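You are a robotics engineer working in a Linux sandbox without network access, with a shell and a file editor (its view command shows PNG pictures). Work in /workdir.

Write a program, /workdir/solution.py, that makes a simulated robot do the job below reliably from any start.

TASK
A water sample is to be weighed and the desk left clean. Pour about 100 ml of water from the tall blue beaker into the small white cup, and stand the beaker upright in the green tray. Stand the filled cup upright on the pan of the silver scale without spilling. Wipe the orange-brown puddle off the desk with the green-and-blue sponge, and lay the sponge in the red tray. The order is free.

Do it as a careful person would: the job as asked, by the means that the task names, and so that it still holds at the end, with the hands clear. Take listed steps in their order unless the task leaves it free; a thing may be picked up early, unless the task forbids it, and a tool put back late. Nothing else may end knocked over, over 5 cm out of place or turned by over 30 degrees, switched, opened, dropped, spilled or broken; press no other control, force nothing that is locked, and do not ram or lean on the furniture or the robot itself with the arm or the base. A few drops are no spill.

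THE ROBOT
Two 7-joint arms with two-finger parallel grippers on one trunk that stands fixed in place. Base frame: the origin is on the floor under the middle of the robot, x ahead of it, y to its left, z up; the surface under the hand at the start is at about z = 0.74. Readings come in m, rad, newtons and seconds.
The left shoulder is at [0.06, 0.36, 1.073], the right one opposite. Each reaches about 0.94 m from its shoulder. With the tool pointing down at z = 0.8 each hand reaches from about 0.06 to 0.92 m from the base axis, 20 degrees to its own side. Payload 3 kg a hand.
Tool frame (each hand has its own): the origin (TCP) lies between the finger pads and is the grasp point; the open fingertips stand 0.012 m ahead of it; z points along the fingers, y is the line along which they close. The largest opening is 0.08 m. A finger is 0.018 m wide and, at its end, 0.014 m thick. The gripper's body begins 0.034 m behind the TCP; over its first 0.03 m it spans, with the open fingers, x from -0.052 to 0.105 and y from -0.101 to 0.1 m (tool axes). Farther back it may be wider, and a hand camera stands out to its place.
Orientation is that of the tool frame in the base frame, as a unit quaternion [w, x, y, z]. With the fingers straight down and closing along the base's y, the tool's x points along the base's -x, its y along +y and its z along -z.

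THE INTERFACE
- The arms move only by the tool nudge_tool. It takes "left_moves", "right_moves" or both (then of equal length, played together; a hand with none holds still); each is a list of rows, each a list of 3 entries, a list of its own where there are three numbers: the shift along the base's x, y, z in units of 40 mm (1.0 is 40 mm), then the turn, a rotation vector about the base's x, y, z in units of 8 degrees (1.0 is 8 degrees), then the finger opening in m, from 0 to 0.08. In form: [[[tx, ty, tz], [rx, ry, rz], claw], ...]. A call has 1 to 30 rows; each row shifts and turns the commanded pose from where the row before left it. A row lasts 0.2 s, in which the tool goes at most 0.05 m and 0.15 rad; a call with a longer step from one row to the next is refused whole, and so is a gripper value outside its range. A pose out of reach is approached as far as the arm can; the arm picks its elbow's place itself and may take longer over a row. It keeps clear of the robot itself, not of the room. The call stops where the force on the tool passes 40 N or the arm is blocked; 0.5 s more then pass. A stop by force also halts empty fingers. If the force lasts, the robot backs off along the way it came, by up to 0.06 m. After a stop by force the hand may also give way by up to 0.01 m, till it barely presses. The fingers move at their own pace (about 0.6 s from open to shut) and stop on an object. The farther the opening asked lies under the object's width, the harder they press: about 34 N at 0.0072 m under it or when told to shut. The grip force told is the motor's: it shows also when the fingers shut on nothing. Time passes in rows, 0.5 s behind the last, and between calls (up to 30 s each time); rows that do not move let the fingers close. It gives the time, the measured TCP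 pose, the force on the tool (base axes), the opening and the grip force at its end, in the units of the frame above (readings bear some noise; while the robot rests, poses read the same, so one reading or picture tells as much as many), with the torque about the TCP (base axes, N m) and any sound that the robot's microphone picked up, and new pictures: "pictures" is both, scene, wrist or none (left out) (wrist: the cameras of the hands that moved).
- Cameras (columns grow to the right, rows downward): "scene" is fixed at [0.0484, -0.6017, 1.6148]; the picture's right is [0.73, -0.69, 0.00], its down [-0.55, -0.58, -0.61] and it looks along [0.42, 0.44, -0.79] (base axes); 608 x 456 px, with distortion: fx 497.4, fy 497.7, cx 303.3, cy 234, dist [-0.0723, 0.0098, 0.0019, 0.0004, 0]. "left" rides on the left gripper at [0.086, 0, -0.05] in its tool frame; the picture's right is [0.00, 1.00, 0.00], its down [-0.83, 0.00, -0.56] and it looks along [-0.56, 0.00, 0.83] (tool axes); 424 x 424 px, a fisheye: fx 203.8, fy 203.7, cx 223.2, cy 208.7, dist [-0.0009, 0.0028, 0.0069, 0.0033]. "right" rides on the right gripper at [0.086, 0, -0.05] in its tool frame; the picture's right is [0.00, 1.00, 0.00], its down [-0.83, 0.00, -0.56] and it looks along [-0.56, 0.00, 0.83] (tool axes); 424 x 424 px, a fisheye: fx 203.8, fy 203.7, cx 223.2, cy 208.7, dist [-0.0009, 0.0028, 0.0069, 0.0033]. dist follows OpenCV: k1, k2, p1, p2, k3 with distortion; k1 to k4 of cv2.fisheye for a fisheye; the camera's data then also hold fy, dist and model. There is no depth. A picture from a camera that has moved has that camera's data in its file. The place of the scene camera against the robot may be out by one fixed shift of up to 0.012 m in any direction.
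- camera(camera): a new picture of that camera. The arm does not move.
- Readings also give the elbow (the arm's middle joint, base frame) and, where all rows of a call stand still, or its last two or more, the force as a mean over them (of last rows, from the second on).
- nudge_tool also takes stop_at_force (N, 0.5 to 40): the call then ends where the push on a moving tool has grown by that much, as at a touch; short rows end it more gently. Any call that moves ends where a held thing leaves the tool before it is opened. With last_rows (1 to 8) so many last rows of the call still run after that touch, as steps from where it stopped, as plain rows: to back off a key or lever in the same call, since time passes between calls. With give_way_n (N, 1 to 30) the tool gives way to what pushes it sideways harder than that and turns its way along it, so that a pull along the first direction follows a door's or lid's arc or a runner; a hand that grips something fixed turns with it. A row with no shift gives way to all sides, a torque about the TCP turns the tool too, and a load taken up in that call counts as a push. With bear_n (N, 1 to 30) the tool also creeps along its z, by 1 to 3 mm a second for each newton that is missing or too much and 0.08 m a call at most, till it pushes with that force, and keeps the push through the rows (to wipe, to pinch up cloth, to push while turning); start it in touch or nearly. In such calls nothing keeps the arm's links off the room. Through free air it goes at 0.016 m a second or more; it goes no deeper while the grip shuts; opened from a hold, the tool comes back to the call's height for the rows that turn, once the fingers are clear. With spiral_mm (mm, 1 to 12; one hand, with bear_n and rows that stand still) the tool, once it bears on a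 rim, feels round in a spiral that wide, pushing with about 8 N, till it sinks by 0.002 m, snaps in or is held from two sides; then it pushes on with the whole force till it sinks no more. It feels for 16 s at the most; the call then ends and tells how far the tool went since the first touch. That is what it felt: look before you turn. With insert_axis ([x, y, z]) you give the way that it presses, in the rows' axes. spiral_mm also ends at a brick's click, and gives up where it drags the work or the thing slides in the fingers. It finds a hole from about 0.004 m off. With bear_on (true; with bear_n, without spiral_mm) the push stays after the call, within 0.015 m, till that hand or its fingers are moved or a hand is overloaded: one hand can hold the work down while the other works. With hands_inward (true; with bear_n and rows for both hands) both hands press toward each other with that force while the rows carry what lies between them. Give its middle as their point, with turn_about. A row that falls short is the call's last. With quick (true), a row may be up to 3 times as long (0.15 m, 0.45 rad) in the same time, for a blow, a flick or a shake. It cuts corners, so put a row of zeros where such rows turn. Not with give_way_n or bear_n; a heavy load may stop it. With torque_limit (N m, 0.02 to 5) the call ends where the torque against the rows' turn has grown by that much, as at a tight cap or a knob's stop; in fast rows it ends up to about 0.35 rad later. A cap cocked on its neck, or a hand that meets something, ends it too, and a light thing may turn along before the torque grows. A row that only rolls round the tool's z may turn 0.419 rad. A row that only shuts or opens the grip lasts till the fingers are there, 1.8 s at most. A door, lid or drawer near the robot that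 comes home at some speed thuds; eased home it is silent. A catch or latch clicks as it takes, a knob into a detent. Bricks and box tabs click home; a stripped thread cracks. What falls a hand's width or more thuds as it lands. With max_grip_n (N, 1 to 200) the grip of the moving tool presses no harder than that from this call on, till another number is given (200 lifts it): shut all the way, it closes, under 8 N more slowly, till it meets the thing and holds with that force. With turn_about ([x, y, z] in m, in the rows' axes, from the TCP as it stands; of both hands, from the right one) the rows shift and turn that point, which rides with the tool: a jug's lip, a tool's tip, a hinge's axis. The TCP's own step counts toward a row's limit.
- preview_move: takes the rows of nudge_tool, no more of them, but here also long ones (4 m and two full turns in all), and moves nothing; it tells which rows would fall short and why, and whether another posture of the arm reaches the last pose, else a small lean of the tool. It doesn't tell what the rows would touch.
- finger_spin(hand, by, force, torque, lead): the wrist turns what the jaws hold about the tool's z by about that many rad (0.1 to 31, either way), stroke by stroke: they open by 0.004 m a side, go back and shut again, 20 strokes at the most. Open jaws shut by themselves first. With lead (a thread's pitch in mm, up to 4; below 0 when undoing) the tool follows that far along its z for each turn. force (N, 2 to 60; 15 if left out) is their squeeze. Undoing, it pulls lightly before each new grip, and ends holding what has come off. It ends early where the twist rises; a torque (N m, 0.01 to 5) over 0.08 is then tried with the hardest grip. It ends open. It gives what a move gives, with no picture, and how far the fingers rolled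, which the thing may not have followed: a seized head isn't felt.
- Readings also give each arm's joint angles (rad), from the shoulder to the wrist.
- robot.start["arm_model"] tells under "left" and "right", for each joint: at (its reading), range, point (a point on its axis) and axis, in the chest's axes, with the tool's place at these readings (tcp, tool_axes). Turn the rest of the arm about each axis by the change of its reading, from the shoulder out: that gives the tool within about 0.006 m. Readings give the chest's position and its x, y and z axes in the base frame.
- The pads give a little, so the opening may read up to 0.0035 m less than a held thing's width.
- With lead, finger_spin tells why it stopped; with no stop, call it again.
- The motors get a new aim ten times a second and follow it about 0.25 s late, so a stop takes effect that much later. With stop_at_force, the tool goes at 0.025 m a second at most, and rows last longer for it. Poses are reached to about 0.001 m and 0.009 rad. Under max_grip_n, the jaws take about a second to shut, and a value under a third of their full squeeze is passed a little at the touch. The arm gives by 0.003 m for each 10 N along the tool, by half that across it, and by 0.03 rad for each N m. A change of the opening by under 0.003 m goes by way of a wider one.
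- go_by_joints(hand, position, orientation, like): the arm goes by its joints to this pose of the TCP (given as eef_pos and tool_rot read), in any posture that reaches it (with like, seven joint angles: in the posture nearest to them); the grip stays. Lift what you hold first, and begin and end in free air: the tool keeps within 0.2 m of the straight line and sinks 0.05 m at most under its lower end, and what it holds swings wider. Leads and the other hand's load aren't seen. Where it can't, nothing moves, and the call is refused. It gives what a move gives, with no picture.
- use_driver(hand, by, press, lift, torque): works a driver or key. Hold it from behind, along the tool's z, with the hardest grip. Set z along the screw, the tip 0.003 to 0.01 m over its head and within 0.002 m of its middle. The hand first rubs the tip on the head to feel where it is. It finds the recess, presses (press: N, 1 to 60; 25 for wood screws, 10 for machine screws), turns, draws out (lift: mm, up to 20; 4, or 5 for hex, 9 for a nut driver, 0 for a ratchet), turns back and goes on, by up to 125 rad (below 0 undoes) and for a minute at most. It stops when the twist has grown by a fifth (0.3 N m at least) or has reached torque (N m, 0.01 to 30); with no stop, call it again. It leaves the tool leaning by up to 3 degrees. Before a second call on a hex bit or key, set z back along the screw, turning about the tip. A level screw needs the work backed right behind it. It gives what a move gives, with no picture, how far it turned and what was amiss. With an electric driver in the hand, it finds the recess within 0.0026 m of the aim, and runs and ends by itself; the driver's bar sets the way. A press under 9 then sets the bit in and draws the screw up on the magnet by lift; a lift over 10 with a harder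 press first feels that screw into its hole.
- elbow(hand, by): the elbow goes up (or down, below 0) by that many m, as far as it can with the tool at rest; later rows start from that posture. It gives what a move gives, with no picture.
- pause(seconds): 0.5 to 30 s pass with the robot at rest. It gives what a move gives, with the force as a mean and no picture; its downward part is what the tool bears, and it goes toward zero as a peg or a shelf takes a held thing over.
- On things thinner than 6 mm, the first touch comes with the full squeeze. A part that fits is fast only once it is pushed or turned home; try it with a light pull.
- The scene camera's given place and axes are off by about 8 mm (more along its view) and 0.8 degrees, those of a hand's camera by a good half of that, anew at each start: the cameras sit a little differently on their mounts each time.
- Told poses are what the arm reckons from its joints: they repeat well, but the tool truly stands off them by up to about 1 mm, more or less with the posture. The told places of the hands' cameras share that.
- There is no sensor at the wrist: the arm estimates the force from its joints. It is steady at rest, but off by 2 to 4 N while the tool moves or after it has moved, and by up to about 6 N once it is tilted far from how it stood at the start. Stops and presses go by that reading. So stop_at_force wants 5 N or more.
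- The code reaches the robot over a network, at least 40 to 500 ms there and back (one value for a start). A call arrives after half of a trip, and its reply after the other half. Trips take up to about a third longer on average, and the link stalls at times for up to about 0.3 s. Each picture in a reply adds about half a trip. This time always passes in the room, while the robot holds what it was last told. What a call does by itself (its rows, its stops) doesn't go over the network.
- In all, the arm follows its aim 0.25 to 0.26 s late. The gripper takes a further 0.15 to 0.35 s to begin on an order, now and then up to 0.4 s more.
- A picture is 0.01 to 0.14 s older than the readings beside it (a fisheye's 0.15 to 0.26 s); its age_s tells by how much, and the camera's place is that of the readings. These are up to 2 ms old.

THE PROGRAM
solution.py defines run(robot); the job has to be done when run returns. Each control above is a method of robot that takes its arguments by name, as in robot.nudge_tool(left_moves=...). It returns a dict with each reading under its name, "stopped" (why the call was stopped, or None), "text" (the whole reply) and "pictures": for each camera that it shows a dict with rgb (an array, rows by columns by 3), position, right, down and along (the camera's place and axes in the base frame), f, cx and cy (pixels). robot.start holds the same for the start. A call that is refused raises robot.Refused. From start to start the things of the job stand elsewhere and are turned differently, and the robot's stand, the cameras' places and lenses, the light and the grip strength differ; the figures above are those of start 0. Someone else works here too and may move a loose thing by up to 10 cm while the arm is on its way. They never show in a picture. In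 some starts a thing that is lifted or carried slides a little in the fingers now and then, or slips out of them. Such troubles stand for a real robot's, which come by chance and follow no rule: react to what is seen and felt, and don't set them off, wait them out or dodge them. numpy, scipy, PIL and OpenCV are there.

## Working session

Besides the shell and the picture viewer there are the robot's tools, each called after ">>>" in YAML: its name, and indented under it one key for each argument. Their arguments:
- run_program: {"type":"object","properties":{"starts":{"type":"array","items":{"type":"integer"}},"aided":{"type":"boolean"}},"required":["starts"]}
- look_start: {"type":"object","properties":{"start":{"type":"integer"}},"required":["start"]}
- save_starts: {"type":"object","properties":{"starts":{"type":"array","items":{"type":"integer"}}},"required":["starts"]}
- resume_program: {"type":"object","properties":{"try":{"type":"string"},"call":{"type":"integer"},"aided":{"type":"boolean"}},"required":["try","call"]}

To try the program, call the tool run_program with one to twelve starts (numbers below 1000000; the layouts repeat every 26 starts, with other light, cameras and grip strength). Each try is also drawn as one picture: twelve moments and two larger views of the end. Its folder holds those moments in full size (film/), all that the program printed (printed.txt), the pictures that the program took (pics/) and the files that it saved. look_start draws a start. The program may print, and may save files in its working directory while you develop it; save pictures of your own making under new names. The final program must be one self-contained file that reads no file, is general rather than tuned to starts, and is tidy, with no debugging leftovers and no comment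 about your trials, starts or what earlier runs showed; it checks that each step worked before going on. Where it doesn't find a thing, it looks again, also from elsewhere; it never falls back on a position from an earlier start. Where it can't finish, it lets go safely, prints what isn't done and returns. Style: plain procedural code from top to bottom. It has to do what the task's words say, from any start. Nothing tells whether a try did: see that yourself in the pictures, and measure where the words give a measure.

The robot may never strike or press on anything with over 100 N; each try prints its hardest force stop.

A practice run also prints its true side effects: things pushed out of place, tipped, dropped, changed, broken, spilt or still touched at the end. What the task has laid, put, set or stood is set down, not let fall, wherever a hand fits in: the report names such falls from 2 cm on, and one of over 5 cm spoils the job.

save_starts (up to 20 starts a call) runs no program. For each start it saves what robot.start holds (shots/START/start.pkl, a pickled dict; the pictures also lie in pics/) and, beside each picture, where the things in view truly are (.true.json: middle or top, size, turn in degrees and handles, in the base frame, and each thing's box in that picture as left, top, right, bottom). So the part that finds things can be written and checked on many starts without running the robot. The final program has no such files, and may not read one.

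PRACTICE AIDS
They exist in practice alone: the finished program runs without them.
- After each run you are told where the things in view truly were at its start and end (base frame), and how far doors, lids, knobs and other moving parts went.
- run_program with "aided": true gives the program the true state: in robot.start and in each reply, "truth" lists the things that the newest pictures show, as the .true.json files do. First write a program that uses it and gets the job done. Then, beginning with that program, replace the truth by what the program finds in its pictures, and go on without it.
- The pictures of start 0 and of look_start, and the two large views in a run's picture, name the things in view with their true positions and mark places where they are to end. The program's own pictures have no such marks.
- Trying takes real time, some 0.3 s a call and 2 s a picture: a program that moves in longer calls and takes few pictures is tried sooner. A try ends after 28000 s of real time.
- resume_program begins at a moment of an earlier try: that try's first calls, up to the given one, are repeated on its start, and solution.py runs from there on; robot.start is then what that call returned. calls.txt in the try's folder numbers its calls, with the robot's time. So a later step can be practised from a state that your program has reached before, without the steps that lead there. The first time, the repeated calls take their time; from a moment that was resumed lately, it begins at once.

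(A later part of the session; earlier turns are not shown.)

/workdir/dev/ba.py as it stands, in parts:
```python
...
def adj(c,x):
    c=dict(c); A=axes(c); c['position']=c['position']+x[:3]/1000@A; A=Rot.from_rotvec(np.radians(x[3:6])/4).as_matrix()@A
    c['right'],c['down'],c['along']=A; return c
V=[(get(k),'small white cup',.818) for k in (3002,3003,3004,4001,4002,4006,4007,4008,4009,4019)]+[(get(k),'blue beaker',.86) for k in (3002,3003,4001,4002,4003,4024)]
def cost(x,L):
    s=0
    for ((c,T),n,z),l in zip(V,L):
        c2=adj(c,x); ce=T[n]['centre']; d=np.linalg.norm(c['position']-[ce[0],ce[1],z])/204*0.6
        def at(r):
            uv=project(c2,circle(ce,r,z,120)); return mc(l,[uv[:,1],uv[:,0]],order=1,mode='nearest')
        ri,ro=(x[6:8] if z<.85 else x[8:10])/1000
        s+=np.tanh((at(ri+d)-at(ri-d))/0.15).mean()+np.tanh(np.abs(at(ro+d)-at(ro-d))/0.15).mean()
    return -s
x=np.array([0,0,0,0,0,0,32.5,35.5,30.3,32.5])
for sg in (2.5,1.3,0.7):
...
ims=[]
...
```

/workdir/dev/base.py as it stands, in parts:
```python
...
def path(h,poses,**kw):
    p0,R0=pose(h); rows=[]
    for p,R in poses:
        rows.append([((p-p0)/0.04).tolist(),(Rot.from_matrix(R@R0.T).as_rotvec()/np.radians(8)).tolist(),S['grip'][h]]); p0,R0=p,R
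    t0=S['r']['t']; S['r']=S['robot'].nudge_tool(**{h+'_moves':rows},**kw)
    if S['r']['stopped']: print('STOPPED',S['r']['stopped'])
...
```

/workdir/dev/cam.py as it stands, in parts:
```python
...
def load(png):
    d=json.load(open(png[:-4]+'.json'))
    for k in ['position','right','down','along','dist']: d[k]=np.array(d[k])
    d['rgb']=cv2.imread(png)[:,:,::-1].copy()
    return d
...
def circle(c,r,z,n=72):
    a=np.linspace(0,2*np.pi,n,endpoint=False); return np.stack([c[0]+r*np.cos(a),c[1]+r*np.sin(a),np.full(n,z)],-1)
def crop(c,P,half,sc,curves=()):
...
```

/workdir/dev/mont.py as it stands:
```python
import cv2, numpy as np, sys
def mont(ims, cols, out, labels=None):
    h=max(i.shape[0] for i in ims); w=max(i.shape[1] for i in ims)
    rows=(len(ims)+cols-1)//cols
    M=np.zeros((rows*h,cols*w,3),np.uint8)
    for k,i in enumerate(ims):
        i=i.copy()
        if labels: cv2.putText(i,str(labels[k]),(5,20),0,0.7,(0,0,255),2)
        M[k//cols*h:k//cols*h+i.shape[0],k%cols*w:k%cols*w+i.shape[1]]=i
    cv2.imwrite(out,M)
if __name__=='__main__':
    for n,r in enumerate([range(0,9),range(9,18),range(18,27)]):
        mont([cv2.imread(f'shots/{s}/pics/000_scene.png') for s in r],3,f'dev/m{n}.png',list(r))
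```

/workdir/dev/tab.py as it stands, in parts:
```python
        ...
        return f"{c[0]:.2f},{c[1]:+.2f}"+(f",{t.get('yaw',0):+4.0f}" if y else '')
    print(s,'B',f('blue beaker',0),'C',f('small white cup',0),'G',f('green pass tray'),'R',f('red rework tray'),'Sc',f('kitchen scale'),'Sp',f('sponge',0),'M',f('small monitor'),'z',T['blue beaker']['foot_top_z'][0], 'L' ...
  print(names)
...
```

View /workdir/dev/v.png

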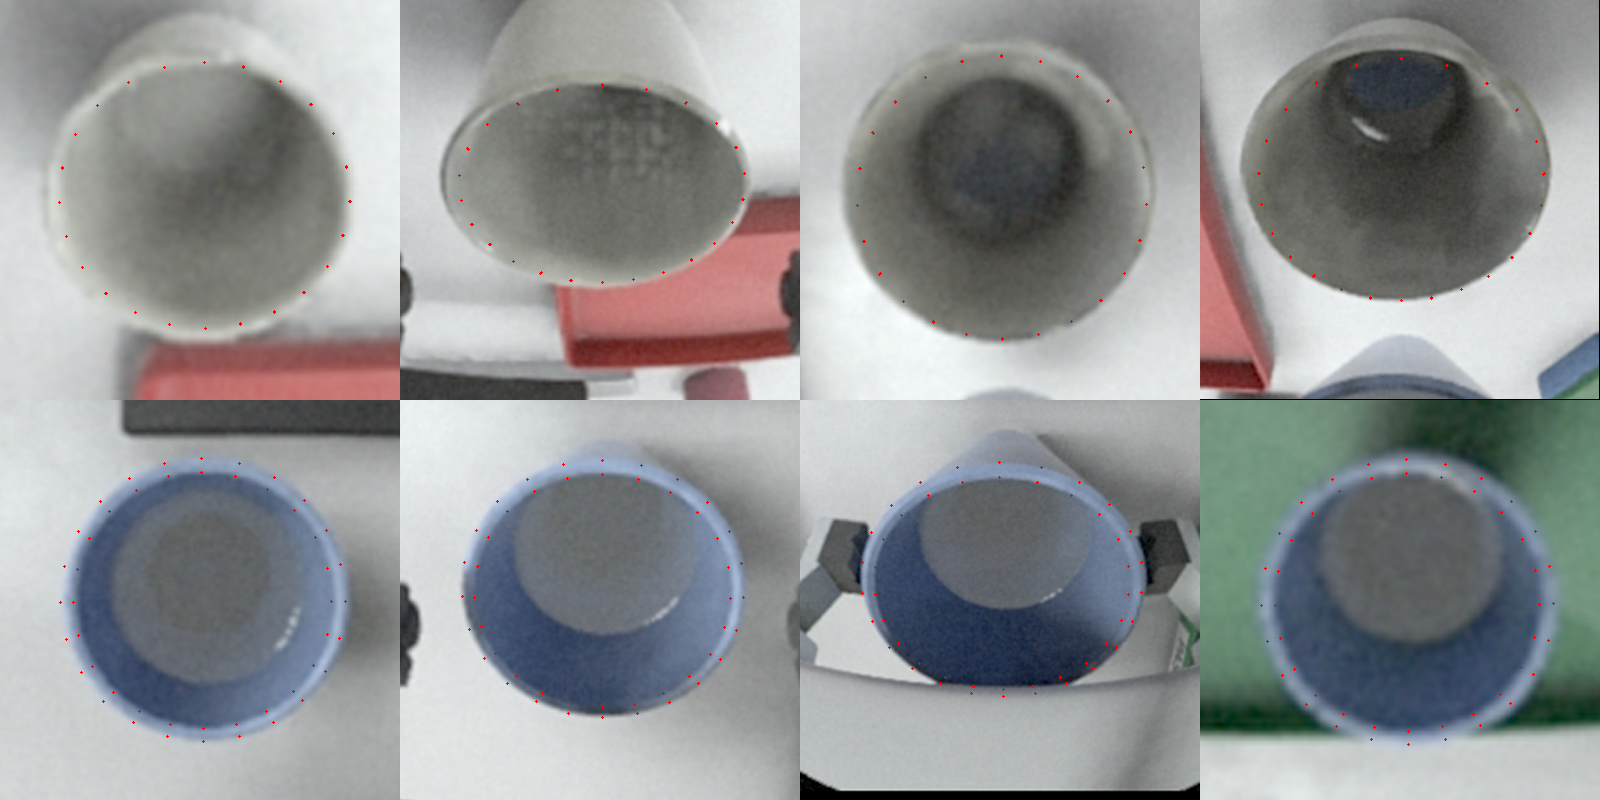

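```bash
cd /workdir/dev; python - <<'E'
s=open('ba.py').read()
s=s.replace("s+=np.tanh((at(ri+d)-at(ri-d))/0.15).mean()+np.tanh(np.abs(at(ro+d)-at(ro-d))/0.15).mean()","s+=(z>.85)*np.tanh((at(ri+d)-at(ri-d))/0.15).mean()+np.tanh(np.abs(at(ro+d)-at(ro-d))/0.2).mean()")
s=s.replace("32.5,35.5,30.3,32.5","35.5,35.5,29.5,32.5")
s=s[:s.index("ims=[]")]+'''ims=[]
for (c,T),n,z in [V[i] for i in (1,2,6,8,9,13)]:
    ce=T[n]['centre']; c2=adj(c,x); c2['rgb']=(255*(c['rgb']/255)**.6).astype(np.uint8); rr=(x[7:8] if z<.85 else x[8:10])/1000
    half=int(204*0.045/np.linalg.norm(c['position']-[ce[0],ce[1],z]))
    ims.append(crop(c2,[ce[0],ce[1],z],half,150/half,[circle(ce,r,z,24) for r in rr]))
for s in (28,29,30,31,33,37):
  for k in (3,4):
    f=[f for f in sorted(glob.glob(f'runs/016_start{s}/pics/*.png')) if '/000_' not in f][k]
    g=cv2.GaussianBlur(cv2.imread(f).astype(np.float32),(0,0),1); p=g[100:300,60:364].reshape(-1,3); m=p.mean(1); w=np.median(p[(m>np.percentile(m,55))&(m<np.percentile(m,90))],0); g=g/w
    t=((g[...,1]+g[...,2])/2-g[...,0])/(g.mean(2)+.05)
    ims.append(cv2.cvtColor(np.clip(100+t[50:350,62:362]*1000,0,255).astype(np.uint8),cv2.COLOR_GRAY2BGR))
mont(ims,6,'dev/v.png')
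'''
open('ba.py','w').write(s)
E
python ba.py && echo ok
```

```text
[ 0.75 -2.68 -3.53 -1.55 -1.64 -0.33 35.5  35.5  29.5  32.5 ] -8.972964711664998
[ 1.   -1.82 -3.16 -2.35 -1.09 -1.17 35.5  35.5  29.5  32.5 ] -11.275012888206936
[-0.21 -3.17 -4.43 -1.3  -2.37 -0.19 35.5  33.52 29.92 33.06] -13.405783448162236
ok
```

View /workdir/dev/v.png

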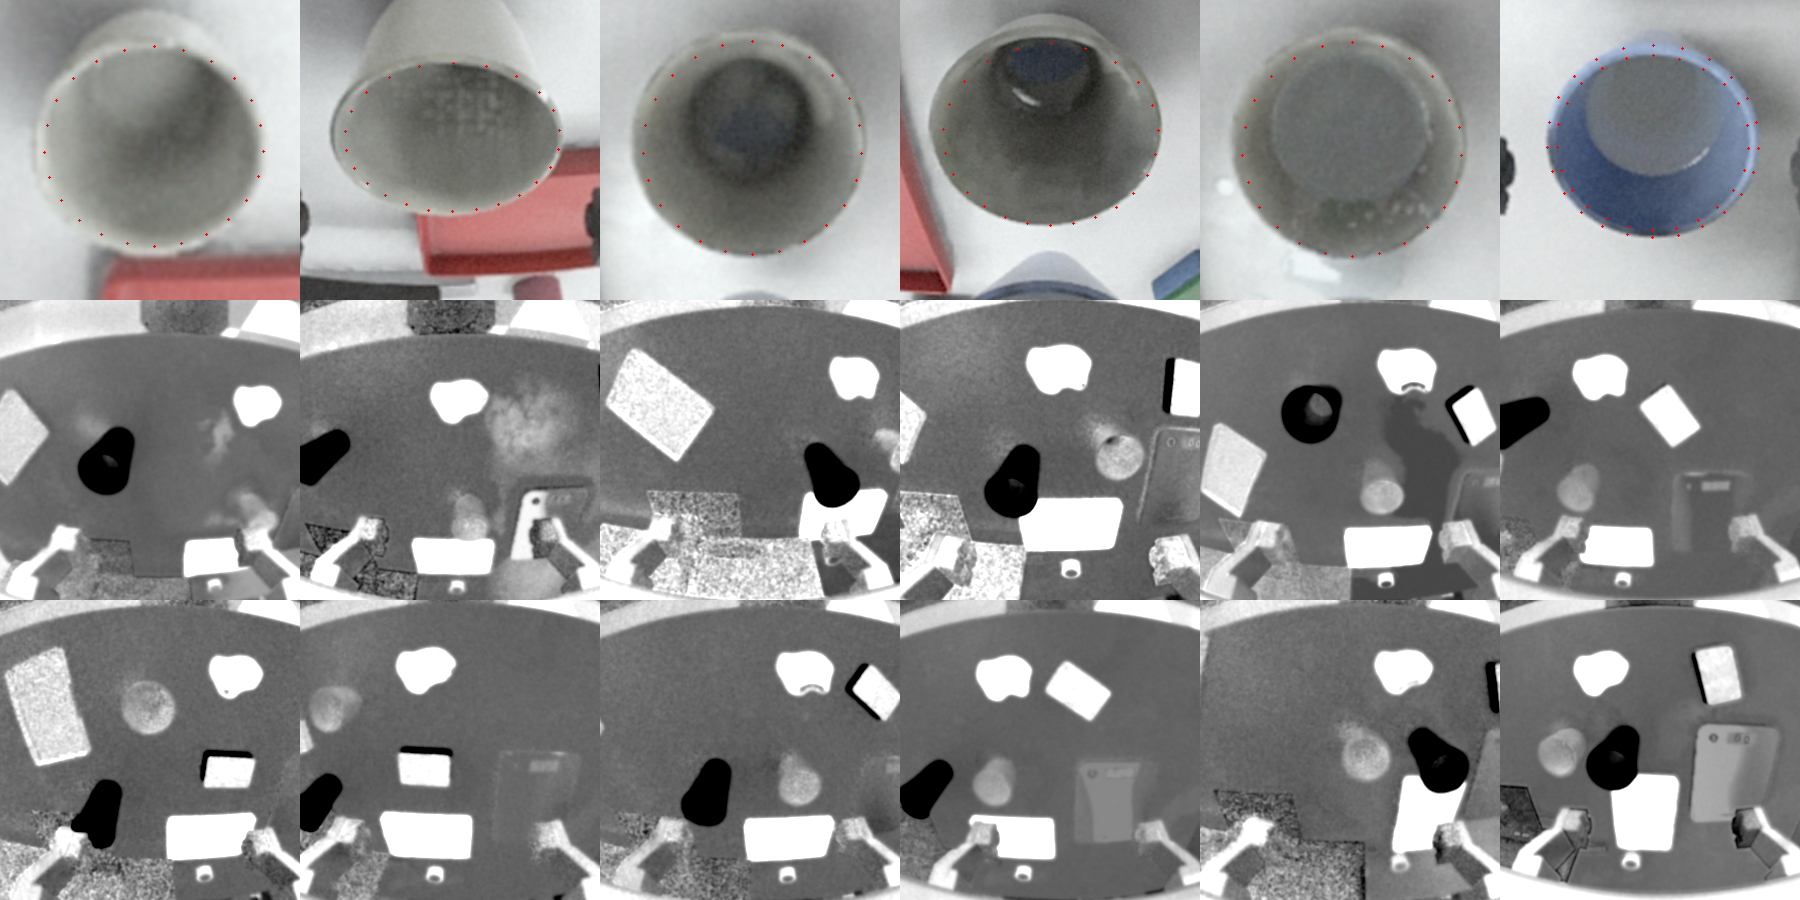

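```bash
mkdir -p /workdir/src; cd /workdir/src; cat > p1_head.py <<'E'
"""Pour a water sample, stand it on the scale, and wipe the desk.

The right hand pours and puts the beaker away; the left hand carries the cup
and works the sponge. Things are found by fitting their known shapes to the
pictures of the hand cameras. Lengths are in metres, angles in radians.
"""
import cv2
import numpy as np
from scipy.ndimage import map_coordinates
from scipy.optimize import minimize
from scipy.spatial.transform import Rotation

DEG = np.pi / 180
DESK = 0.74

# A shape is a list of convex parts. A part is a rectangle (middle x, middle y,
# half length, half width) widened by a radius that is given at several heights.
TRAY = [((0, 0, 0.088, 0.053), [(0, 0.010), (0.025, 0.012)])]
SHAPES = {
    'beaker': [((0, 0, 0, 0), [(0, 0.024), (0.12, 0.0325)])],
    'cup': [((0, 0, 0, 0), [(0, 0.027), (0.078, 0.0355)])],
    'sponge': [((0, 0, 0.041, 0.026), [(0, 0.004), (0.032, 0.004)])],
    'green tray': TRAY,
    'red tray': TRAY,
    'scale': [((0, 0, 0.095, 0.07), [(0, 0.015), (0.018, 0.015)])],
    'monitor': [((0, 0, 0.072, 0.1), [(0, 0.003), (0.012, 0.003)]),
                ((-0.028, 0, 0.01, 0.027), [(0.012, 0.003), (0.24, 0.003)]),
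                ((0, 0, 0.012, 0.257), [(0.07, 0.003), (0.384, 0.003)])],
}
BUTTON = (-0.086, -0.055)


# ---------------------------------------------------------------- geometry

def about_y(angle):
    return Rotation.from_rotvec([0, angle, 0]).as_matrix()


def about_z(angle):
    return Rotation.from_rotvec([0, 0, angle]).as_matrix()


def ring(radius, count=24):
    angles = np.arange(count) * 2 * np.pi / count
    return radius * np.c_[np.cos(angles), np.sin(angles), np.zeros(count)]


def part_points(part):
    """Points whose hull is the part, in the axes of the thing."""
    (x, y, length, width), profile = part
    unit = ring(1.0, 32) @ about_z(np.pi / 32)
    return np.vstack([unit * radius + np.sign(unit) * [length, width, 0] + [x, y, height]
                      for height, radius in profile])


def placed(points, place):
    """Points of a thing that stands on the desk at place = (x, y, yaw)."""
    return np.asarray(points) @ about_z(place[2]).T + [place[0], place[1], DESK]


def beside(part, x, y):
    """Signed distance from the footprint of a part, in the axes of the thing."""
    (mid_x, mid_y, length, width), profile = part
    u, v = np.abs(x - mid_x) - length, np.abs(y - mid_y) - width
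    return (np.hypot(np.maximum(u, 0), np.maximum(v, 0)) + np.minimum(np.maximum(u, v), 0)
            - profile[-1][1])


def own_axes(points, place):
    """The x and y of base-frame points in the axes of a thing."""
    x, y = points[..., 0] - place[0], points[..., 1] - place[1]
    cos, sin = np.cos(place[2]), np.sin(place[2])
    return x * cos + y * sin, y * cos - x * sin


E
cat > p2_vision.py <<'E'
# ---------------------------------------------------------------- pictures

def pixels(view, points):
    """Project base-frame points through the fisheye lens."""
    local = (points - view['eye']) @ view['axes'].T
    off_axis = np.hypot(local[..., 0], local[..., 1]) + 1e-12
    angle = np.arctan2(off_axis, local[..., 2])
    bent = angle * np.polyval([*view['dist'][::-1], 1], np.minimum(angle, 1.4) ** 2)
    return local[..., :2] * (bent / off_axis)[..., None] * view['focal'] + view['middle']


def sample(view, channel, points):
    """A channel of the picture at base-frame points; 0 beyond its border."""
    uv = pixels(view, points)
    return map_coordinates(view[channel], [uv[..., 1], uv[..., 0]], order=1)


def ramp(value, middle, width):
    return np.clip((value - middle) / width, -1, 1)


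def outline(view, points, count=72):
    """Points along the silhouette of a convex solid, and their outward steps of one pixel."""
    rays = points - view['eye']
    reach = np.linalg.norm(rays.mean(0))
    axis = rays.mean(0) / reach
    across = np.linalg.svd(axis[None])[2][1:]
    flat = rays @ across.T / (rays @ axis)[:, None]
    hull = flat[cv2.convexHull(flat.astype(np.float32), returnPoints=False)[:, 0]]
    sides = np.roll(hull, -1, 0) - hull
    lengths = np.linalg.norm(sides, axis=1)
    ends = np.cumsum(lengths)
    along = (np.arange(count) + 0.5) / count * ends[-1]
    side = np.searchsorted(ends, along)
    heading = sides[side] / lengths[side, None]
    edge = hull[side] + heading * (along - ends[side] + lengths[side])[:, None]
    outward = heading[:, ::-1] * [1, -1]
    return view['eye'] + reach * (axis + edge @ across), reach * outward @ across / view['focal'][0]


E
cd ../dev; cat > ba.py <<'E'
import os,glob,pickle; os.chdir('/workdir')
exec(open('src/p1_head.py').read()+open('src/p2_vision.py').read())
from mont import mont
import cam
def mk(c):
    v=dict(eye=np.array(c['position'],float),axes=np.array([c['right'],c['down'],c['along']],float),dist=np.array(c['dist']),focal=np.array([c['f'],c['fy']]),middle=np.array([c['cx'],c['cy']]),rgb=c['rgb'])
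    g=cv2.GaussianBlur(c['rgb'].astype(np.float32),(0,0),.8); p=g[40:300,60:364].reshape(-1,3); m=p.mean(1); w=np.median(p[(m>np.percentile(m,70))&(m<np.percentile(m,92))],0); g=g/w
    L=g.mean(2); r,gg,b=np.moveaxis(g/(L+.03)[...,None],2,0); t=(r+gg)/2-b
    v['blue']=ramp(-t,.14,.12); v['cup']=np.minimum(ramp(t,.035,.035),ramp(-np.abs(r-gg),-.12,.06)); v['L']=np.log(L+.03)
    v['red']=ramp(r-gg-1.5*np.maximum(gg-b,0),.45,.4); v['green']=ramp(gg-np.maximum(r,b),.25,.2)
    return v
def get(k):
    r=pickle.load(open(glob.glob(f'runs/00{k//1000}_start0/snap{k%1000:03d}*.pkl')[0],'rb'))
    return mk(r['pictures']['right']),{t['name']:t for t in r['truth']}
def adj(v,x):
    v=dict(v); v['eye']=v['eye']+x[:3]/1000@v['axes']; v['axes']=Rotation.from_rotvec(np.radians(x[3:6])/4).as_matrix()@v['axes']; return v
V=[(get(k),'small white cup') for k in (3002,3003,3004,4001,4002,4006,4007,4008,4009,4019)]+[(get(k),'blue beaker') for k in (3002,3003,3004,4001,4002,4003,4024)]
def pts(n,T,x):
    ce=T[n]['centre']
    if n[0]=='s': return ring(x[6]/1000,48)+[ce[0],ce[1],.818]
    return placed(part_points(((0,0,0,0),[(0,x[8]/1000),(.119,x[7]/1000)])),[ce[0],ce[1],0])
def cost(x,ds):
    s=0
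    for (v,T),n in V:
        v=adj(v,x); e,o=outline(v,pts(n,T,x),150); ch='cup' if n[0]=='s' else 'blue'
        for d in ds:
            s+=(sample(v,ch,e-d*o)-sample(v,ch,e+d*o)).mean()/2+.7*np.tanh(np.abs(sample(v,'L',e-d*o)-sample(v,'L',e+d*o))/.25).mean()
    return -s/len(ds)
x=np.array([0,-3,-4,0,0,0,35.5,32.5,24])
for ds in ([1,2,4],[.7,1.5]):
    r=minimize(cost,x,args=(ds,),method='Nelder-Mead',options=dict(initial_simplex=x+np.vstack([np.zeros(9),np.eye(9)]),xatol=.03,fatol=1e-3,maxfev=1500)); x=r.x
    print(np.round(x,2),r.fun)
np.save('dev/x0right.npy',x)
def crop(v,P,curves,size=300,rad=.05,gamma=.6):
    half=204*rad/np.linalg.norm(v['eye']-P); u=pixels(v,P); sc=size/2/half
    M=np.array([[sc,0,size/2-u[0]*sc],[0,sc,size/2-u[1]*sc]]); im=cv2.warpAffine((255*(v['rgb'][:,:,::-1]/255)**gamma).astype(np.uint8),M,(size,size),flags=cv2.INTER_CUBIC)
    for cu in curves:
        for q in pixels(v,cu)@M[:,:2].T+M[:,2]: cv2.circle(im,(int(round(q[0])),int(round(q[1]))),1,(0,0,255),-1)
    return im
ims=[]
for (v,T),n in [V[i] for i in (1,2,6,8,9,11,12,13,14,15)]:
    v=adj(v,x); P=pts(n,T,x); ims.append(crop(v,P[-32:].mean(0),[outline(v,P,36)[0]]))
mont(ims,5,'dev/v.png')
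E
time python ba.py && echo ok
```

```text
[ 1.14 -3.06 -1.9   0.54 -0.78 -2.89 35.29 32.9  24.72] -18.184688568115234
[ 1.3  -2.84 -1.43  0.74 -0.47 -3.62 35.2  32.67 24.99] -13.166020393371582
ok
real	0m6.239s
user	0m6.159s
sys	0m0.164s
```

View /workdir/dev/v.png

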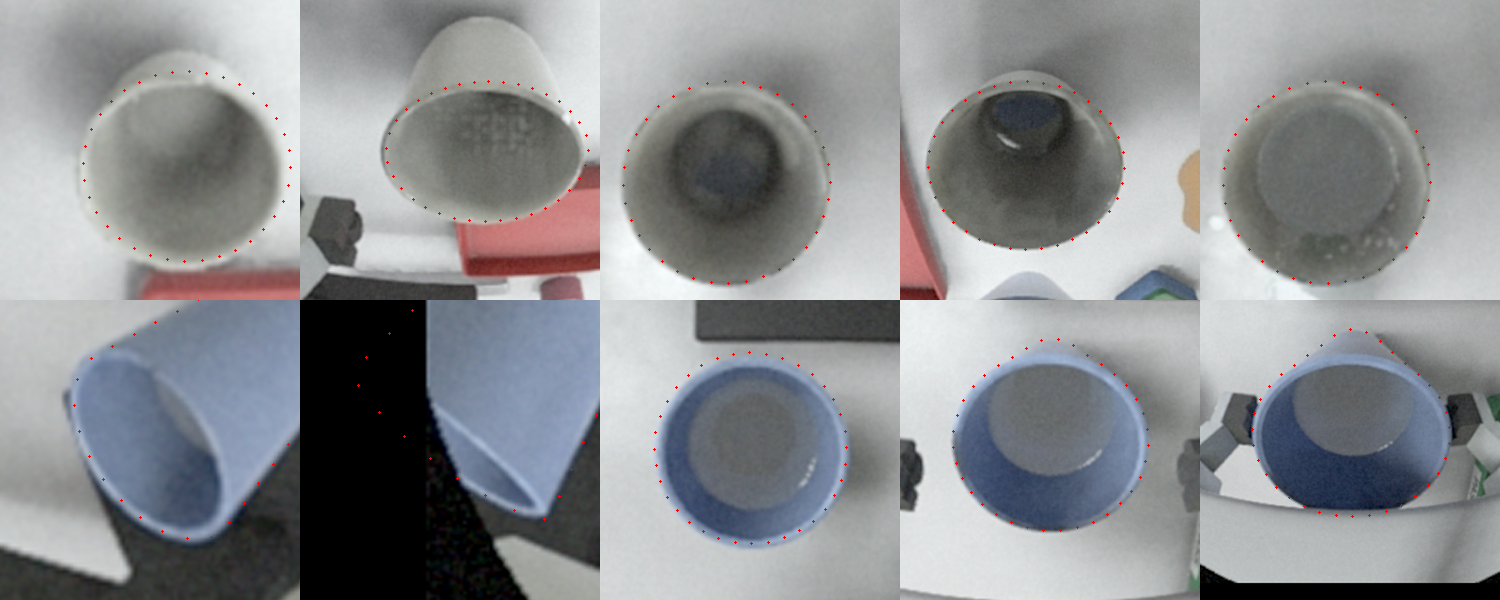

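```bash
cd /workdir/dev; cat > t.py <<'E'
s=open('ba.py').read(); exec(s[:s.index("x=np.array([0,-3")])
for k in (3002,3003,3004,4001,4002,4024):
    r=pickle.load(open(glob.glob(f'runs/00{k//1000}_start0/snap{k%1000:03d}*.pkl')[0],'rb')); c=r['pictures']['right']; g=c['rgb'].mean(2)
    print(k,c['age_s'],c['position'],np.round(c['along'],3),'edge row',[int(np.argmax(np.abs(np.diff(cv2.GaussianBlur(g,(0,0),1)[325:370,u])))+325) for u in (190,220,250)])
x=np.load('dev/x0right.npy'); W=V
for i in range(len(W)):
    V=[W[i]]; r=minimize(lambda y:cost(x+np.r_[y,0,0,0,0,0,0],[.7,1.5,3]),np.zeros(3),method='Nelder-Mead',options=dict(initial_simplex=np.vstack([np.zeros(3),np.eye(3)]),xatol=.03))
    v,T=V[0][0]; print(i,V[0][1][:5],np.round(r.x,1),'world',np.round(r.x@v['axes'],1),round(r.fun,2),round(np.linalg.norm(v['eye']-T[V[0][1]]['centre']),2))
E
python t.py; cat ../runs/003_start0/calls.txt | cut -c1-110 | head -14
```

```text
3002 0.177 [ 0.4433 -0.2811  1.0735] [ 0.297  0.001 -0.955] edge row [364, 365, 364]
3003 0.189 [ 0.4159 -0.0908  1.0233] [ 0.29   0.002 -0.957] edge row [364, 366, 365]
3004 0.188 [ 0.4166 -0.0908  0.8995] [ 0.562  0.    -0.827] edge row [364, 359, 358]
4001 0.178 [ 0.5451 -0.2812  1.0105] [-0.036  0.004 -0.999] edge row [365, 366, 365]
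4002 0.195 [ 0.5759 -0.2807  0.9701] [-0.04  -0.    -0.999] edge row [365, 327, 365]
4024 0.187 [ 0.4018 -0.5025  1.0868] [-0.001  0.038 -0.999] edge row [365, 366, 365]
0 small [ -8.4  -5.1 -15.2] world [-9.4 -8.4 13. ] -1.22 0.36
1 small [ 3.1 -2.   2.4] world [-1.3  3.1 -2.9] -0.94 0.26
2 small [ 2.2  0.  -0.6] world [-0.3  2.2  0.5] -0.87 0.15
3 small [ 5.4 -0.5 -7.2] world [ 0.7 -5.4  7.2] -1.1 0.3
4 small [ 5.2 -0.4 -4.9] world [ 0.6 -5.2  4.9] -1.07 0.28
5 small [ 0.2 -0.5 -1.2] world [-0.2 -0.5  1.1] -0.81 0.25
6 small [-0.  -0.2  0.6] world [ 0.   0.  -0.7] -1.11 0.19
7 small [0.  0.1 0.3] world [-0.   0.3 -0.2] -1.12 0.16
8 small [0.2 0.3 0.3] world [-0.2  0.4  0. ] -1.13 0.13
9 small [-0.2  0.1  0.3] world [ 0.2  0.2 -0.2] -1.08 0.19
10 blue  [ 2.9 -4.2  5.3] world [-2.5  2.9 -6.3] -1.17 0.29
11 blue  [-5.1  0.3  8.1] world [ 2.6 -5.1 -7.7] -1.21 0.31
12 blue  [-3.6  0.4  2.6] world [ 1.8 -3.6 -1.9] -1.04 0.24
13 blue  [-0.9 -1.5  0.5] world [ 1.5  0.9 -0.6] -1.2 0.21
14 blue  [-0.2 -0.3 -0.3] world [0.4 0.2 0.3] -1.21 0.18
15 blue  [-0.4 -0.3 -0.4] world [0.3 0.4 0.4] -0.99 0.14
16 blue  [ 0.8  0.5 12.2] world [ -0.8   0.9 -12.2] -1.24 0.29
1 1.5 s nudge_tool
2 4.9 s nudge_tool
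3 5.3 s camera
4 8.2 s nudge_tool
5 8.8 s camera
6 11.3 s nudge_tool
7 11.8 s camera
8 13.9 s nudge_tool
9 14.4 s camera
10 18.0 s nudge_tool
11 21.1 s nudge_tool
12 21.6 s camera
13 24.7 s nudge_tool
14 25.1 s camera
```

```bash
cd /workdir/dev; cat > t.py <<'E'
s=open('ba.py').read(); exec(s[:s.index("x=np.array([0,-3")])
x=np.load('dev/x0right.npy'); x[0]=2.3; x[2]=-1.7
G=[]
for k in (3003,4001,4024,3004):
    v,T=get(k); G.append(np.exp(v['L']))
m=np.max(G,0)
AX=np.array([[0,1,0],[-.827,0,-.562],[-.562,0,.827]]); AX/=np.linalg.norm(AX,axis=1)[:,None]
v=dict(v,eye=np.array([.086,0,-.05]),axes=AX); v=adj(v,x)
ims=[]
for sgn in (-1,1):
  for xx in (.009,-.009):
    y,z=np.meshgrid(np.arange(.03,.065,.0001),np.arange(.02,-.02,-.0001)); P=np.stack([np.full_like(y,xx),sgn*y,z],-1); uv=pixels(v,P).astype(np.float32)
    im=cv2.cvtColor((np.clip(cv2.remap(m,uv[...,0],uv[...,1],cv2.INTER_CUBIC),0,1)**.6*255).astype(np.uint8),cv2.COLOR_GRAY2BGR)
    for a in range(0,400,50): im[a,::4]=(0,0,255); im[::4,min(a,349)]=(0,0,255)
    ims.append(im)
mont(ims,4,'dev/v.png',['- x+9','- x-9','+ x+9','+ x-9'])
d=pickle.load(open('shots/0/start.pkl','rb')); q=d['right_tool_rot']; R=Rotation.from_quat([*q[1:],q[0]]).as_matrix(); c=d['pictures']['right']
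print(np.array([c['right'],c['down'],c['along']])@R,(np.array(c['position'])-d['right_eef_pos'])@R)
E
python t.py && echo ok
```

```text
[[ 1.99203202e-04  1.00000160e+00  3.98399203e-04]
 [-8.26476492e-01  3.54076492e-04 -5.63054076e-01]
 [-5.63055751e-01 -2.75544249e-04  8.26475544e-01]] [ 0.08619786 -0.0006723  -0.0494277 ]
ok
```

View /workdir/dev/v.png

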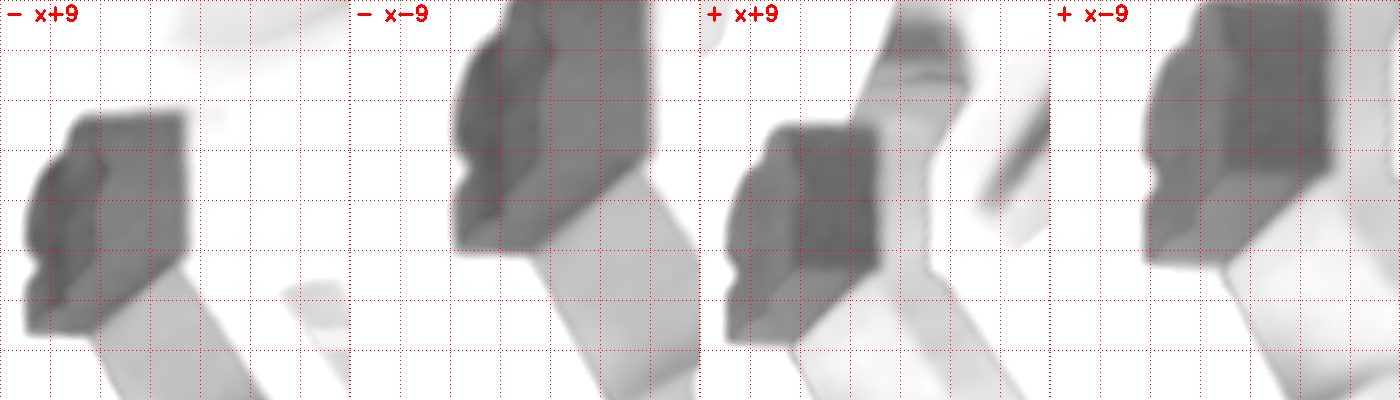

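```bash
cd /workdir/src; python - <<'E'
s=open('p2_vision.py').read()
a=s.index("def sample"); b=s.index("def ramp")
s=s[:a]+'''def sample(view, points, *channels):
    """Channels of the picture at a 2-D array of points; 0 beyond its border."""
    uv = pixels(view, points).astype(np.float32)
    return [cv2.remap(view[name], uv, None, cv2.INTER_LINEAR) for name in channels]


'''+s[b:]
s+='''def climb(score, start, steps):
    """The nearest maximum of a score, to a fiftieth of the steps."""
    size = len(start)
    simplex = np.vstack([np.zeros(size), np.eye(size)])
    best = minimize(lambda move: -score(start + move * steps), simplex[0], method='Nelder-Mead',
                    options={'initial_simplex': simplex, 'xatol': 0.02, 'fatol': 1e-3, 'maxfev': 60 * size})
    return start + best.x * steps


def told_lens(picture, position, rotation):
    """The camera of a picture in the axes of its tool."""
    return {'eye': (np.array(picture['position']) - position) @ rotation,
            'axes': np.array([picture['right'], picture['down'], picture['along']]) @ rotation,
            'focal': np.array([picture['f'], picture['fy']]),
            'middle': np.array([picture['cx'], picture['cy']]),
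            'dist': np.array(picture['dist'])}


def calibrate(lens, images):
    """Find where the camera really sits from the black pads of the open fingers."""
    grey = [cv2.GaussianBlur(image.astype(np.float32).mean(2), (0, 0), 0.8) for image in images]
    light = np.log(np.max([image / np.percentile(image, 85) for image in grey], 0) + 0.03)

    def darkness(shift, widths=(0.8, 1.6)):
        view = dict(lens, eye=lens['eye'] + shift @ lens['axes'], light=light.astype(np.float32))
        total = 0
        for side in (1, -1):
            edge, out = outline(view, PAD * [1, side, 1], 36)
            steps = np.multiply.outer(widths, out)
            total += np.tanh(sample(view, edge + steps, 'light')[0] - sample(view, edge - steps, 'light')[0]).mean()
        return total / 2

    shifts = np.mgrid[-9:10:3, -12:13:3, -24:25:4].reshape(3, -1).T / 1000
    shift = max(shifts, key=lambda shift: darkness(shift, (2, 5)))
    shift = climb(darkness, climb(lambda shift: darkness(shift, (2, 4)), shift, 0.002), 0.001)
    return dict(lens, eye=lens['eye'] + shift @ lens['axes']), darkness(shift)


def free_pixels(lens, shape, opening, load):
    """Where the picture shows the room rather than the gripper or its load."""
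    free = np.zeros(shape, np.uint8)
    cv2.circle(free, (shape[1] // 2, shape[0] // 2), int(0.55 * shape[0]), 1, -1)
    across = np.tan(np.linspace(-1.25, 1.25, 40)) * 0.06
    body = pixels(lens, np.c_[np.full(40, 0.036), across, np.full(40, -0.032)])
    cv2.fillPoly(free, [np.int32([*body, (body[-1, 0], 2 * shape[0]), (body[0, 0], 2 * shape[0])])], 0)
    for solid in [(FINGER + [0, opening / 2, 0]) * [1, side, 1] for side in (1, -1)] + load:
        edge, out = outline(lens, solid)
        cv2.fillPoly(free, [np.int32(pixels(lens, edge + 4 * out))], 0)
    return free.astype(np.float32)


def develop(image, lens, position, rotation, opening, load):
    """Turn a picture into maps that say, from -1 to 1, how much a pixel looks like each thing."""
    view = dict(lens, eye=position + rotation @ lens['eye'], axes=lens['axes'] @ rotation.T)
    view['free'] = free_pixels(lens, image.shape[:2], opening, load)
    rgb = view['rgb'] = cv2.GaussianBlur(image.astype(np.float32), (0, 0), 0.8)
    glare = rgb.max(2) > 248
    desk = np.mgrid[0.3:0.9:0.01, -0.6:0.5:0.01, DESK:DESK + 1].reshape(3, 60, -1).transpose(1, 2, 0)
    colours, free = sample(view, desk, 'rgb', 'free')
    colours = colours[(free > 0.99) & (colours.max(2) < 248)]
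    if len(colours) < 50:
        colours = rgb[view['free'] > 0]
    colours = colours[np.argsort(colours.sum(1))]
    rgb = rgb / np.maximum(np.median(colours[len(colours) * 6 // 10:], 0), 1)
    light = rgb.mean(2)
    red, green, blue = np.moveaxis(rgb, 2, 0) / (light + 0.03)
    warm = (red + green) / 2 - blue
    lit = ramp(light, 0.1, 0.04)
    grey = ramp(-np.ptp([red, green, blue], axis=0), -0.2, 0.05)
    view['light'] = np.log(light + 0.03)
    view['tint'] = warm
    view['blue'] = np.minimum(ramp(blue - np.maximum(red, green), 0.11, 0.08), lit)
    view['green'] = np.minimum(ramp(green - np.maximum(red, blue), 0.2, 0.12), lit)
    view['red'] = np.minimum(ramp(red - green - 1.5 * np.maximum(green - blue, 0), 0.35, 0.25), lit)
    view['orange'] = np.minimum(ramp(np.minimum(red - green, green - blue), 0.09, 0.05), ramp(light, 0.25, 0.05))
    view['cream'] = np.where(glare, -1, np.min([ramp(warm, 0.03, 0.03), grey, ramp(light, 0.17, 0.04)], 0))
    view['black'] = np.minimum(ramp(-light, -0.3, 0.1), np.maximum(grey, ramp(-light, -0.14, 0.03)))
    slope = np.hypot(*np.gradient(view['light']))
    view['edges'] = ramp(slope, 0.025, 0.02) * cv2.erode((grey > 0).astype(np.float32), np.ones((5, 5)))
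    return view


# ---------------------------------------------------------------- finding things

def plan_map(views, channel, height):
    """A channel of several views, laid out on the level plane at a height over the desk."""
    points = np.dstack([GRID, np.full(GRID.shape[:2], DESK + height)])
    maps = np.array([sample(view, points, channel, 'free') for view in views])
    return (maps[:, 0] * maps[:, 1]).sum(0) / np.maximum(maps[:, 1].sum(0), 1)


def likely_places(views, name, allowed, count):
    """The places on the desk where the colours of the views best match a thing."""
    channel, parts, yaws = LOOKS[name]
    offsets = np.mgrid[-60:61, -60:61].transpose(1, 2, 0) * CELL
    scores = np.zeros((len(yaws),) + GRID.shape[:2], np.float32)
    for part in parts:
        plan = plan_map(views, channel, part[1][-1][0])
        for score, yaw in zip(scores, yaws):
            gap = beside(part, *own_axes(offsets, (0, 0, yaw)))
            inside = np.abs(gap) < CELL if channel == 'edges' else gap < 0
            around = (gap > 0.008) & (gap < 0.022)
            kernel = inside / inside.sum() - 0.6 * around / around.sum()
            score += cv2.filter2D(plan, -1, kernel, borderType=cv2.BORDER_CONSTANT)
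    best = np.where(allowed, scores.max(0), -9)
    places = []
    for _ in range(count):
        cell = np.unravel_index(best.argmax(), best.shape)
        places.append(np.array([*GRID[cell], yaws[scores[(slice(None), *cell)].argmax()]]))
        best[np.linalg.norm(GRID - GRID[cell], axis=2) < 0.04] = -9
    return places


def contrast(view, solid, channel, widths=(0.8, 1.8)):
    """How sharply a channel falls off across the silhouette of a solid, and the share of it in view."""
    edge, out = outline(view, solid)
    steps = np.multiply.outer(widths, out)
    inner = sample(view, edge - steps, 'free', channel, 'light')
    outer = sample(view, edge + steps, 'free', channel, 'light')
    free = inner[0] * outer[0]
    by_colour = (inner[1] - outer[1]) / 2
    by_light = np.tanh(np.abs(inner[2] - outer[2]) / 0.15)
    share = {'edges': 1.0, 'cream': 0.45}.get(channel, 0.15)
    return np.array([(free * (share * by_light + (1 - share) * by_colour)).mean(), free.mean()])


def match(views, name, place, widths=(0.8, 1.8)):
    """The contrast of a thing at a place, and the share of it in view, for each view."""
    channel, parts, _ = LOOKS[name]
    solids = [placed(part_points(part), place) for part in parts]
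    scores = np.array([np.mean([contrast(view, solid, channel, widths) for solid in solids], 0) for view in views])
    if name == 'scale':
        button = placed(ring(0.009) + [*BUTTON, 0.019], place)
        scores[:, 0] = 0.7 * scores[:, 0] + [0.3 * contrast(view, button, 'light', (2, 3))[0] for view in views]
    return scores


def locate(views, name, allowed):
    """The best place of a thing within the allowed cells of the desk, and how well it fits."""
    size = 3 if len(LOOKS[name][2]) > 1 else 2
    best, best_fit = None, 0
    for place in likely_places(views, name, allowed, 3):
        shares = match(views, name, place)[:, 1]
        near = np.argsort([np.linalg.norm(view['eye'][:2] - place[:2]) - share for view, share in zip(views, shares)])
        used = [views[i] for i in near[:3] if shares[i] > 0.3]
        if not used:
            continue
        for widths, step in (((2, 5), 0.005), ((0.8, 1.8), 0.0015)):
            place[:size] = climb(lambda trial: match(used, name, [*trial, 0], widths)[:, 0].sum(),
                                 place[:size], step * np.array([1, 1, 12])[:size])
        score, share = match(used, name, place, (1.5, 3)).sum(0)
        fit = score / max(share, 0.5)
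        if fit > best_fit:
            best, best_fit = place, fit
    return best, best_fit


'''
open('p2_vision.py','w').write(s)
s=open('p1_head.py').read()
s=s.replace("from scipy.ndimage import map_coordinates\n","")
s=s.replace("BUTTON = (-0.086, -0.055)\n",'''BUTTON = (-0.086, -0.055)

# How a thing is recognised: a colour map, the parts that show it, the turns to try.
HALF_TURN = np.arange(-90, 90, 10) * DEG
LOOKS = {
    'monitor': ('black', [SHAPES['monitor'][0], ((0, 0, 0.012, 0.257), [(0.07, 0.003), (0.13, 0.003)])],
                np.arange(-20, 21, 10) * DEG),
    'green tray': ('green', TRAY, HALF_TURN),
    'red tray': ('red', TRAY, HALF_TURN),
    'scale': ('edges', SHAPES['scale'], np.arange(-80, 81, 5) * DEG),
    'beaker': ('blue', SHAPES['beaker'], [0]),
    'cup': ('cream', [((0, 0, 0, 0), [(0.077, 0.0353)])], [0]),
    'sponge': ('green', [((0, 0, 0.041, 0.026), [(0.025, 0.004), (0.032, 0.004)])], HALF_TURN),
}
CELL = 0.004
GRID = np.mgrid[0.24:0.96:CELL, -0.7:0.6:CELL].transpose(1, 2, 0)

# In tool axes: the pad of an open finger, and a whole finger measured from its inner face.
PAD = np.array([[9, 48.2, 8], [9, 48.2, -6.5], [-9, 48, -6], [-9, 40, -6],
                [4.5, 40, 11.3], [-4.5, 40, 11], [-8.5, 40, 6]]) / 1000
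FINGER = np.array([[x, y, z] for x in (-0.011, 0.011)
                   for y, z in ((0, 0.012), (0.014, 0.01), (0, -0.008), (0.014, -0.034), (0.032, -0.02), (0.032, -0.034))])
''')
open('p1_head.py','w').write(s)
E
cd ../dev; cat > vt.py <<'E'
import os,glob,pickle,time,sys; os.chdir('/workdir'); sys.path.insert(0,'dev')
exec(open('src/p1_head.py').read()+open('src/p2_vision.py').read())
from mont import mont
AX=np.array([[0,1,0],[-.8265,0,-.563],[-.563,0,.8265]]); AX/=np.linalg.norm(AX,axis=1)[:,None]; AT=np.array([.0862,0,-.0497])
NAMES={'blue beaker':'beaker','small white cup':'cup','green pass tray':'green tray','red rework tray':'red tray','kitchen scale':'scale','sponge':'sponge','small monitor':'monitor'}
def tool(c):
    R=np.array([c['right'],c['down'],c['along']]).T@AX; return np.array(c['position'])-R@AT,R
def places(truth):
    T={}
    for t in truth:
        n=NAMES.get(t['name'])
        if not n: continue
        yaw=np.radians(t.get('yaw',0))
        if n=='sponge': k=np.array(t['corners']); d=k[1]-k[0]; d=d if np.hypot(*d[:2])>.075 else k[2]-k[1]; yaw=np.arctan2(d[1],d[0])
        if n=='scale': yaw+=np.pi/2
        if n=='monitor': yaw-=np.pi/2
        T[n]=np.array([*t['centre'][:2],yaw])
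    return T
def survey(d):
    views=[];T={};info=[]
    for h in ('left','right'):
        R=[pickle.load(open(f,'rb')) for f in sorted(glob.glob(f'{d}/snap*_{h}.pkl'))][:3]; C=[r['pictures'][h] for r in R]
        for r in R: T.update(places(r['truth']))
        l0=told_lens(C[0],*tool(C[0])); lens,q=calibrate(l0,[c['rgb'] for c in C]); info.append((np.round((lens['eye']-l0['eye'])@AX.T*1000,1),round(float(q),2)))
        views+=[dict(develop(c['rgb'],lens,*tool(c),0.08,[]),raw=c['rgb'],lens=lens) for c in C]
    return views,T,info
def draw(v,curves,sc=1.5,gamma=.8):
    im=cv2.resize((255*(v['raw'][:,:,::-1]/255)**gamma*(0.5+.5*v['free'][...,None])).astype(np.uint8),None,fx=sc,fy=sc,interpolation=cv2.INTER_CUBIC)
    for cu in curves:
        for q in (pixels(v,cu)+.5)*sc-.5: cv2.circle(im,(int(round(q[0])),int(round(q[1]))),1,(0,0,255),-1)
    return im
def err(n,p,t):
    if p is None or t is None: return None
    a=(p[2]-t[2]+np.pi/2)%np.pi-np.pi/2 if n not in('cup','beaker') else 0
    return np.round([*(p[:2]-t[:2])*1000,a/DEG],1)
if __name__=='__main__':
    for s in range(26,38):
        t0=time.time(); views,T,info=survey(f'runs/016_start{s}'); t1=time.time(); out=[]; F={}
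        for n in LOOKS:
            allowed=np.ones(GRID.shape[:2],bool)
            if n=='sponge': allowed=beside(TRAY[0],*own_axes(GRID,F['green tray']))>0.02
            if n=='monitor': allowed=GRID[...,0]>.5
            p,fit=locate(views,n,allowed); F[n]=p; e=err(n,p,T.get(n)); out.append(f"{n[:3]} {e[0]:.0f},{e[1]:.0f},{e[2]:.0f} {fit:.2f}" if e is not None else n+' none')
        print(s,*[f'{a} {b}' for a,b in info],'|',' | '.join(out),f'{t1-t0:.1f} {time.time()-t1:.1f}')
E
python vt.py
```

```text
Traceback (most recent call last):
  File "/workdir/dev/vt.py", line 38, in <module>
    t0=time.time(); views,T,info=survey(f'runs/016_start{s}'); t1=time.time(); out=[]; F={}
                                 ~~~~~~^^^^^^^^^^^^^^^^^^^^^^
  File "/workdir/dev/vt.py", line 25, in survey
    views+=[dict(develop(c['rgb'],lens,*tool(c),0.08,[]),raw=c['rgb'],lens=lens) for c in C]
                 ~~~~~~~^^^^^^^^^^^^^^^^^^^^^^^^^^^^^^^^
  File "<string>", line 193, in develop
ValueError: cannot reshape array of size 20130 into shape (3,60,newaxis)
```

```bash
cd /workdir/src; python - <<'E'
s=open('p2_vision.py').read()
s=s.replace("""    desk = np.mgrid[0.3:0.9:0.01, -0.6:0.5:0.01, DESK:DESK + 1].reshape(3, 60, -1).transpose(1, 2, 0)
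    colours, free = sample(view, desk, 'rgb', 'free')
""","""    colours, free = sample(view, level(0)[12:-12:2, 25:-25:2], 'rgb', 'free')
""")
s=s.replace("""    points = np.dstack([GRID, np.full(GRID.shape[:2], DESK + height)])
    maps = np.array([sample(view, points, channel, 'free') for view in views])
""","""    maps = np.array([sample(view, level(height), channel, 'free') for view in views])
""")
s=s.replace("def ramp(","""def level(height):
    \"\"\"The cells of the desk as points at a height over it.\"\"\"
    return np.dstack([GRID, np.full(GRID.shape[:2], DESK + height)])


def ramp(""")
open('p2_vision.py','w').write(s)
E
cd ../dev; python vt.py
```

```text
26 [ -0.6   0.3 -10.2] 0.66 [-1.4  2.9 -7.1] 0.64 | mon 7,-4,-0 0.48 | gre 1,0,0 0.84 | red 3,-3,1 0.90 | sca 5,-2,2 0.57 | bea 3,-0,0 0.79 | cup 4,1,0 0.71 | spo 1,-4,0 0.96 0.9 3.5
27 [ 0.6 -2.7  4.8] 0.67 [1.8 2.6 2.3] 0.65 | mon 0,-3,-1 0.39 | gre -2,-0,0 0.82 | red 2,-3,0 0.82 | sca 1,-1,1 0.58 | bea 1,-1,0 0.90 | cup 4,-1,0 0.71 | spo 1,-1,-0 0.97 0.9 3.0
28 [ 1.5  1.2 -5.1] 0.62 [ 0.5 -2.3 -0.5] 0.61 | mon 3,0,-0 0.53 | gre -0,-2,0 0.84 | red 6,-1,-0 0.89 | sca -1,-2,-1 0.62 | bea 1,0,0 0.86 | cup 3,1,0 0.78 | spo 1,1,-0 0.92 0.9 2.9
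29 [-0.3 -0.1 20.7] 0.61 [ 6.5 -0.1 -8.2] 0.64 | mon 2,1,-0 0.51 | gre -2,-3,-0 0.88 | red 3,-0,0 0.78 | sca 281,-432,-4 0.56 | bea 2,0,0 0.82 | cup 3,-0,0 0.71 | spo 2,1,0 0.95 0.7 2.8
30 [ 1.6  1.7 -8.4] 0.61 [-1.2  1.2  2.5] 0.65 | mon 3,-2,0 0.52 | gre -1,-2,-0 0.86 | red -1,-2,-0 0.85 | sca 125,-574,-88 0.61 | bea -0,-0,0 0.87 | cup 0,-1,0 0.76 | spo 1,-3,0 0.91 0.9 3.2
31 [6.6 3.3 6.5] 0.59 [-3.1 -3.1  2.7] 0.65 | mon 5,-4,0 0.46 | gre 1,-2,-0 0.78 | red 3,-2,0 0.91 | sca -1,-3,-1 0.57 | bea 1,-0,0 0.84 | cup 1,-2,0 0.71 | spo 1,-1,-0 0.95 0.8 3.2
32 [ 0.1 -0.9 -4.3] 0.67 [ 1.2  1.2 -3.4] 0.62 | mon -2,4,-0 0.53 | gre -4,0,-0 0.79 | red 0,-0,0 0.88 | sca 284,-452,-3 0.59 | bea -3,1,0 0.84 | cup -2,1,0 0.75 | spo 0,1,1 0.96 0.9 3.2
33 [ -3.8  -2.8 -11.3] 0.66 [-1.3  1.  -4.2] 0.62 | mon 6,8,0 0.48 | gre 4,-3,0 0.86 | red 2,0,1 0.86 | sca -7,-1,-4 0.56 | bea 3,0,0 0.81 | cup 1,2,0 0.70 | spo 4,0,0 0.84 0.8 2.8
34 [-2.3  0.7  2.7] 0.65 [-4.4  6.5  1.9] 0.6 | mon 5,1,0 0.54 | gre 0,-3,-0 0.83 | red -0,-1,1 0.81 | sca -5,-1,2 0.58 | bea 0,-0,0 0.82 | cup 1,-1,0 0.68 | spo -1,-2,1 0.97 0.9 3.3
35 [ 1.3  4.7 -2.7] 0.66 [-2.5  6.2 -1.3] 0.65 | mon 4,-2,-0 0.52 | gre 0,1,0 0.78 | red 1,-4,0 0.89 | sca 3,-4,-0 0.57 | bea -1,1,0 0.81 | cup -1,-1,0 0.71 | spo -1,-1,-0 0.97 1.0 2.9
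36 [ 1.9  3.  -8.2] 0.67 [6.2 1.7 4.3] 0.63 | mon 3,2,-0 0.44 | gre 0,1,-0 0.83 | red 4,0,0 0.91 | sca -2,-2,-1 0.60 | bea 2,-0,0 0.83 | cup 4,-0,0 0.75 | spo 1,0,-0 0.95 0.8 2.9
37 [-0.1  6.2 -6.4] 0.68 [2.9 1.5 3. ] 0.61 | mon 8,-1,-0 0.59 | gre 3,-2,0 0.89 | red 3,-1,1 0.73 | sca -2,-4,-0 0.60 | bea 1,-1,0 0.84 | cup 3,-2,0 0.72 | spo 0,-2,0 0.98 0.8 3.0
```

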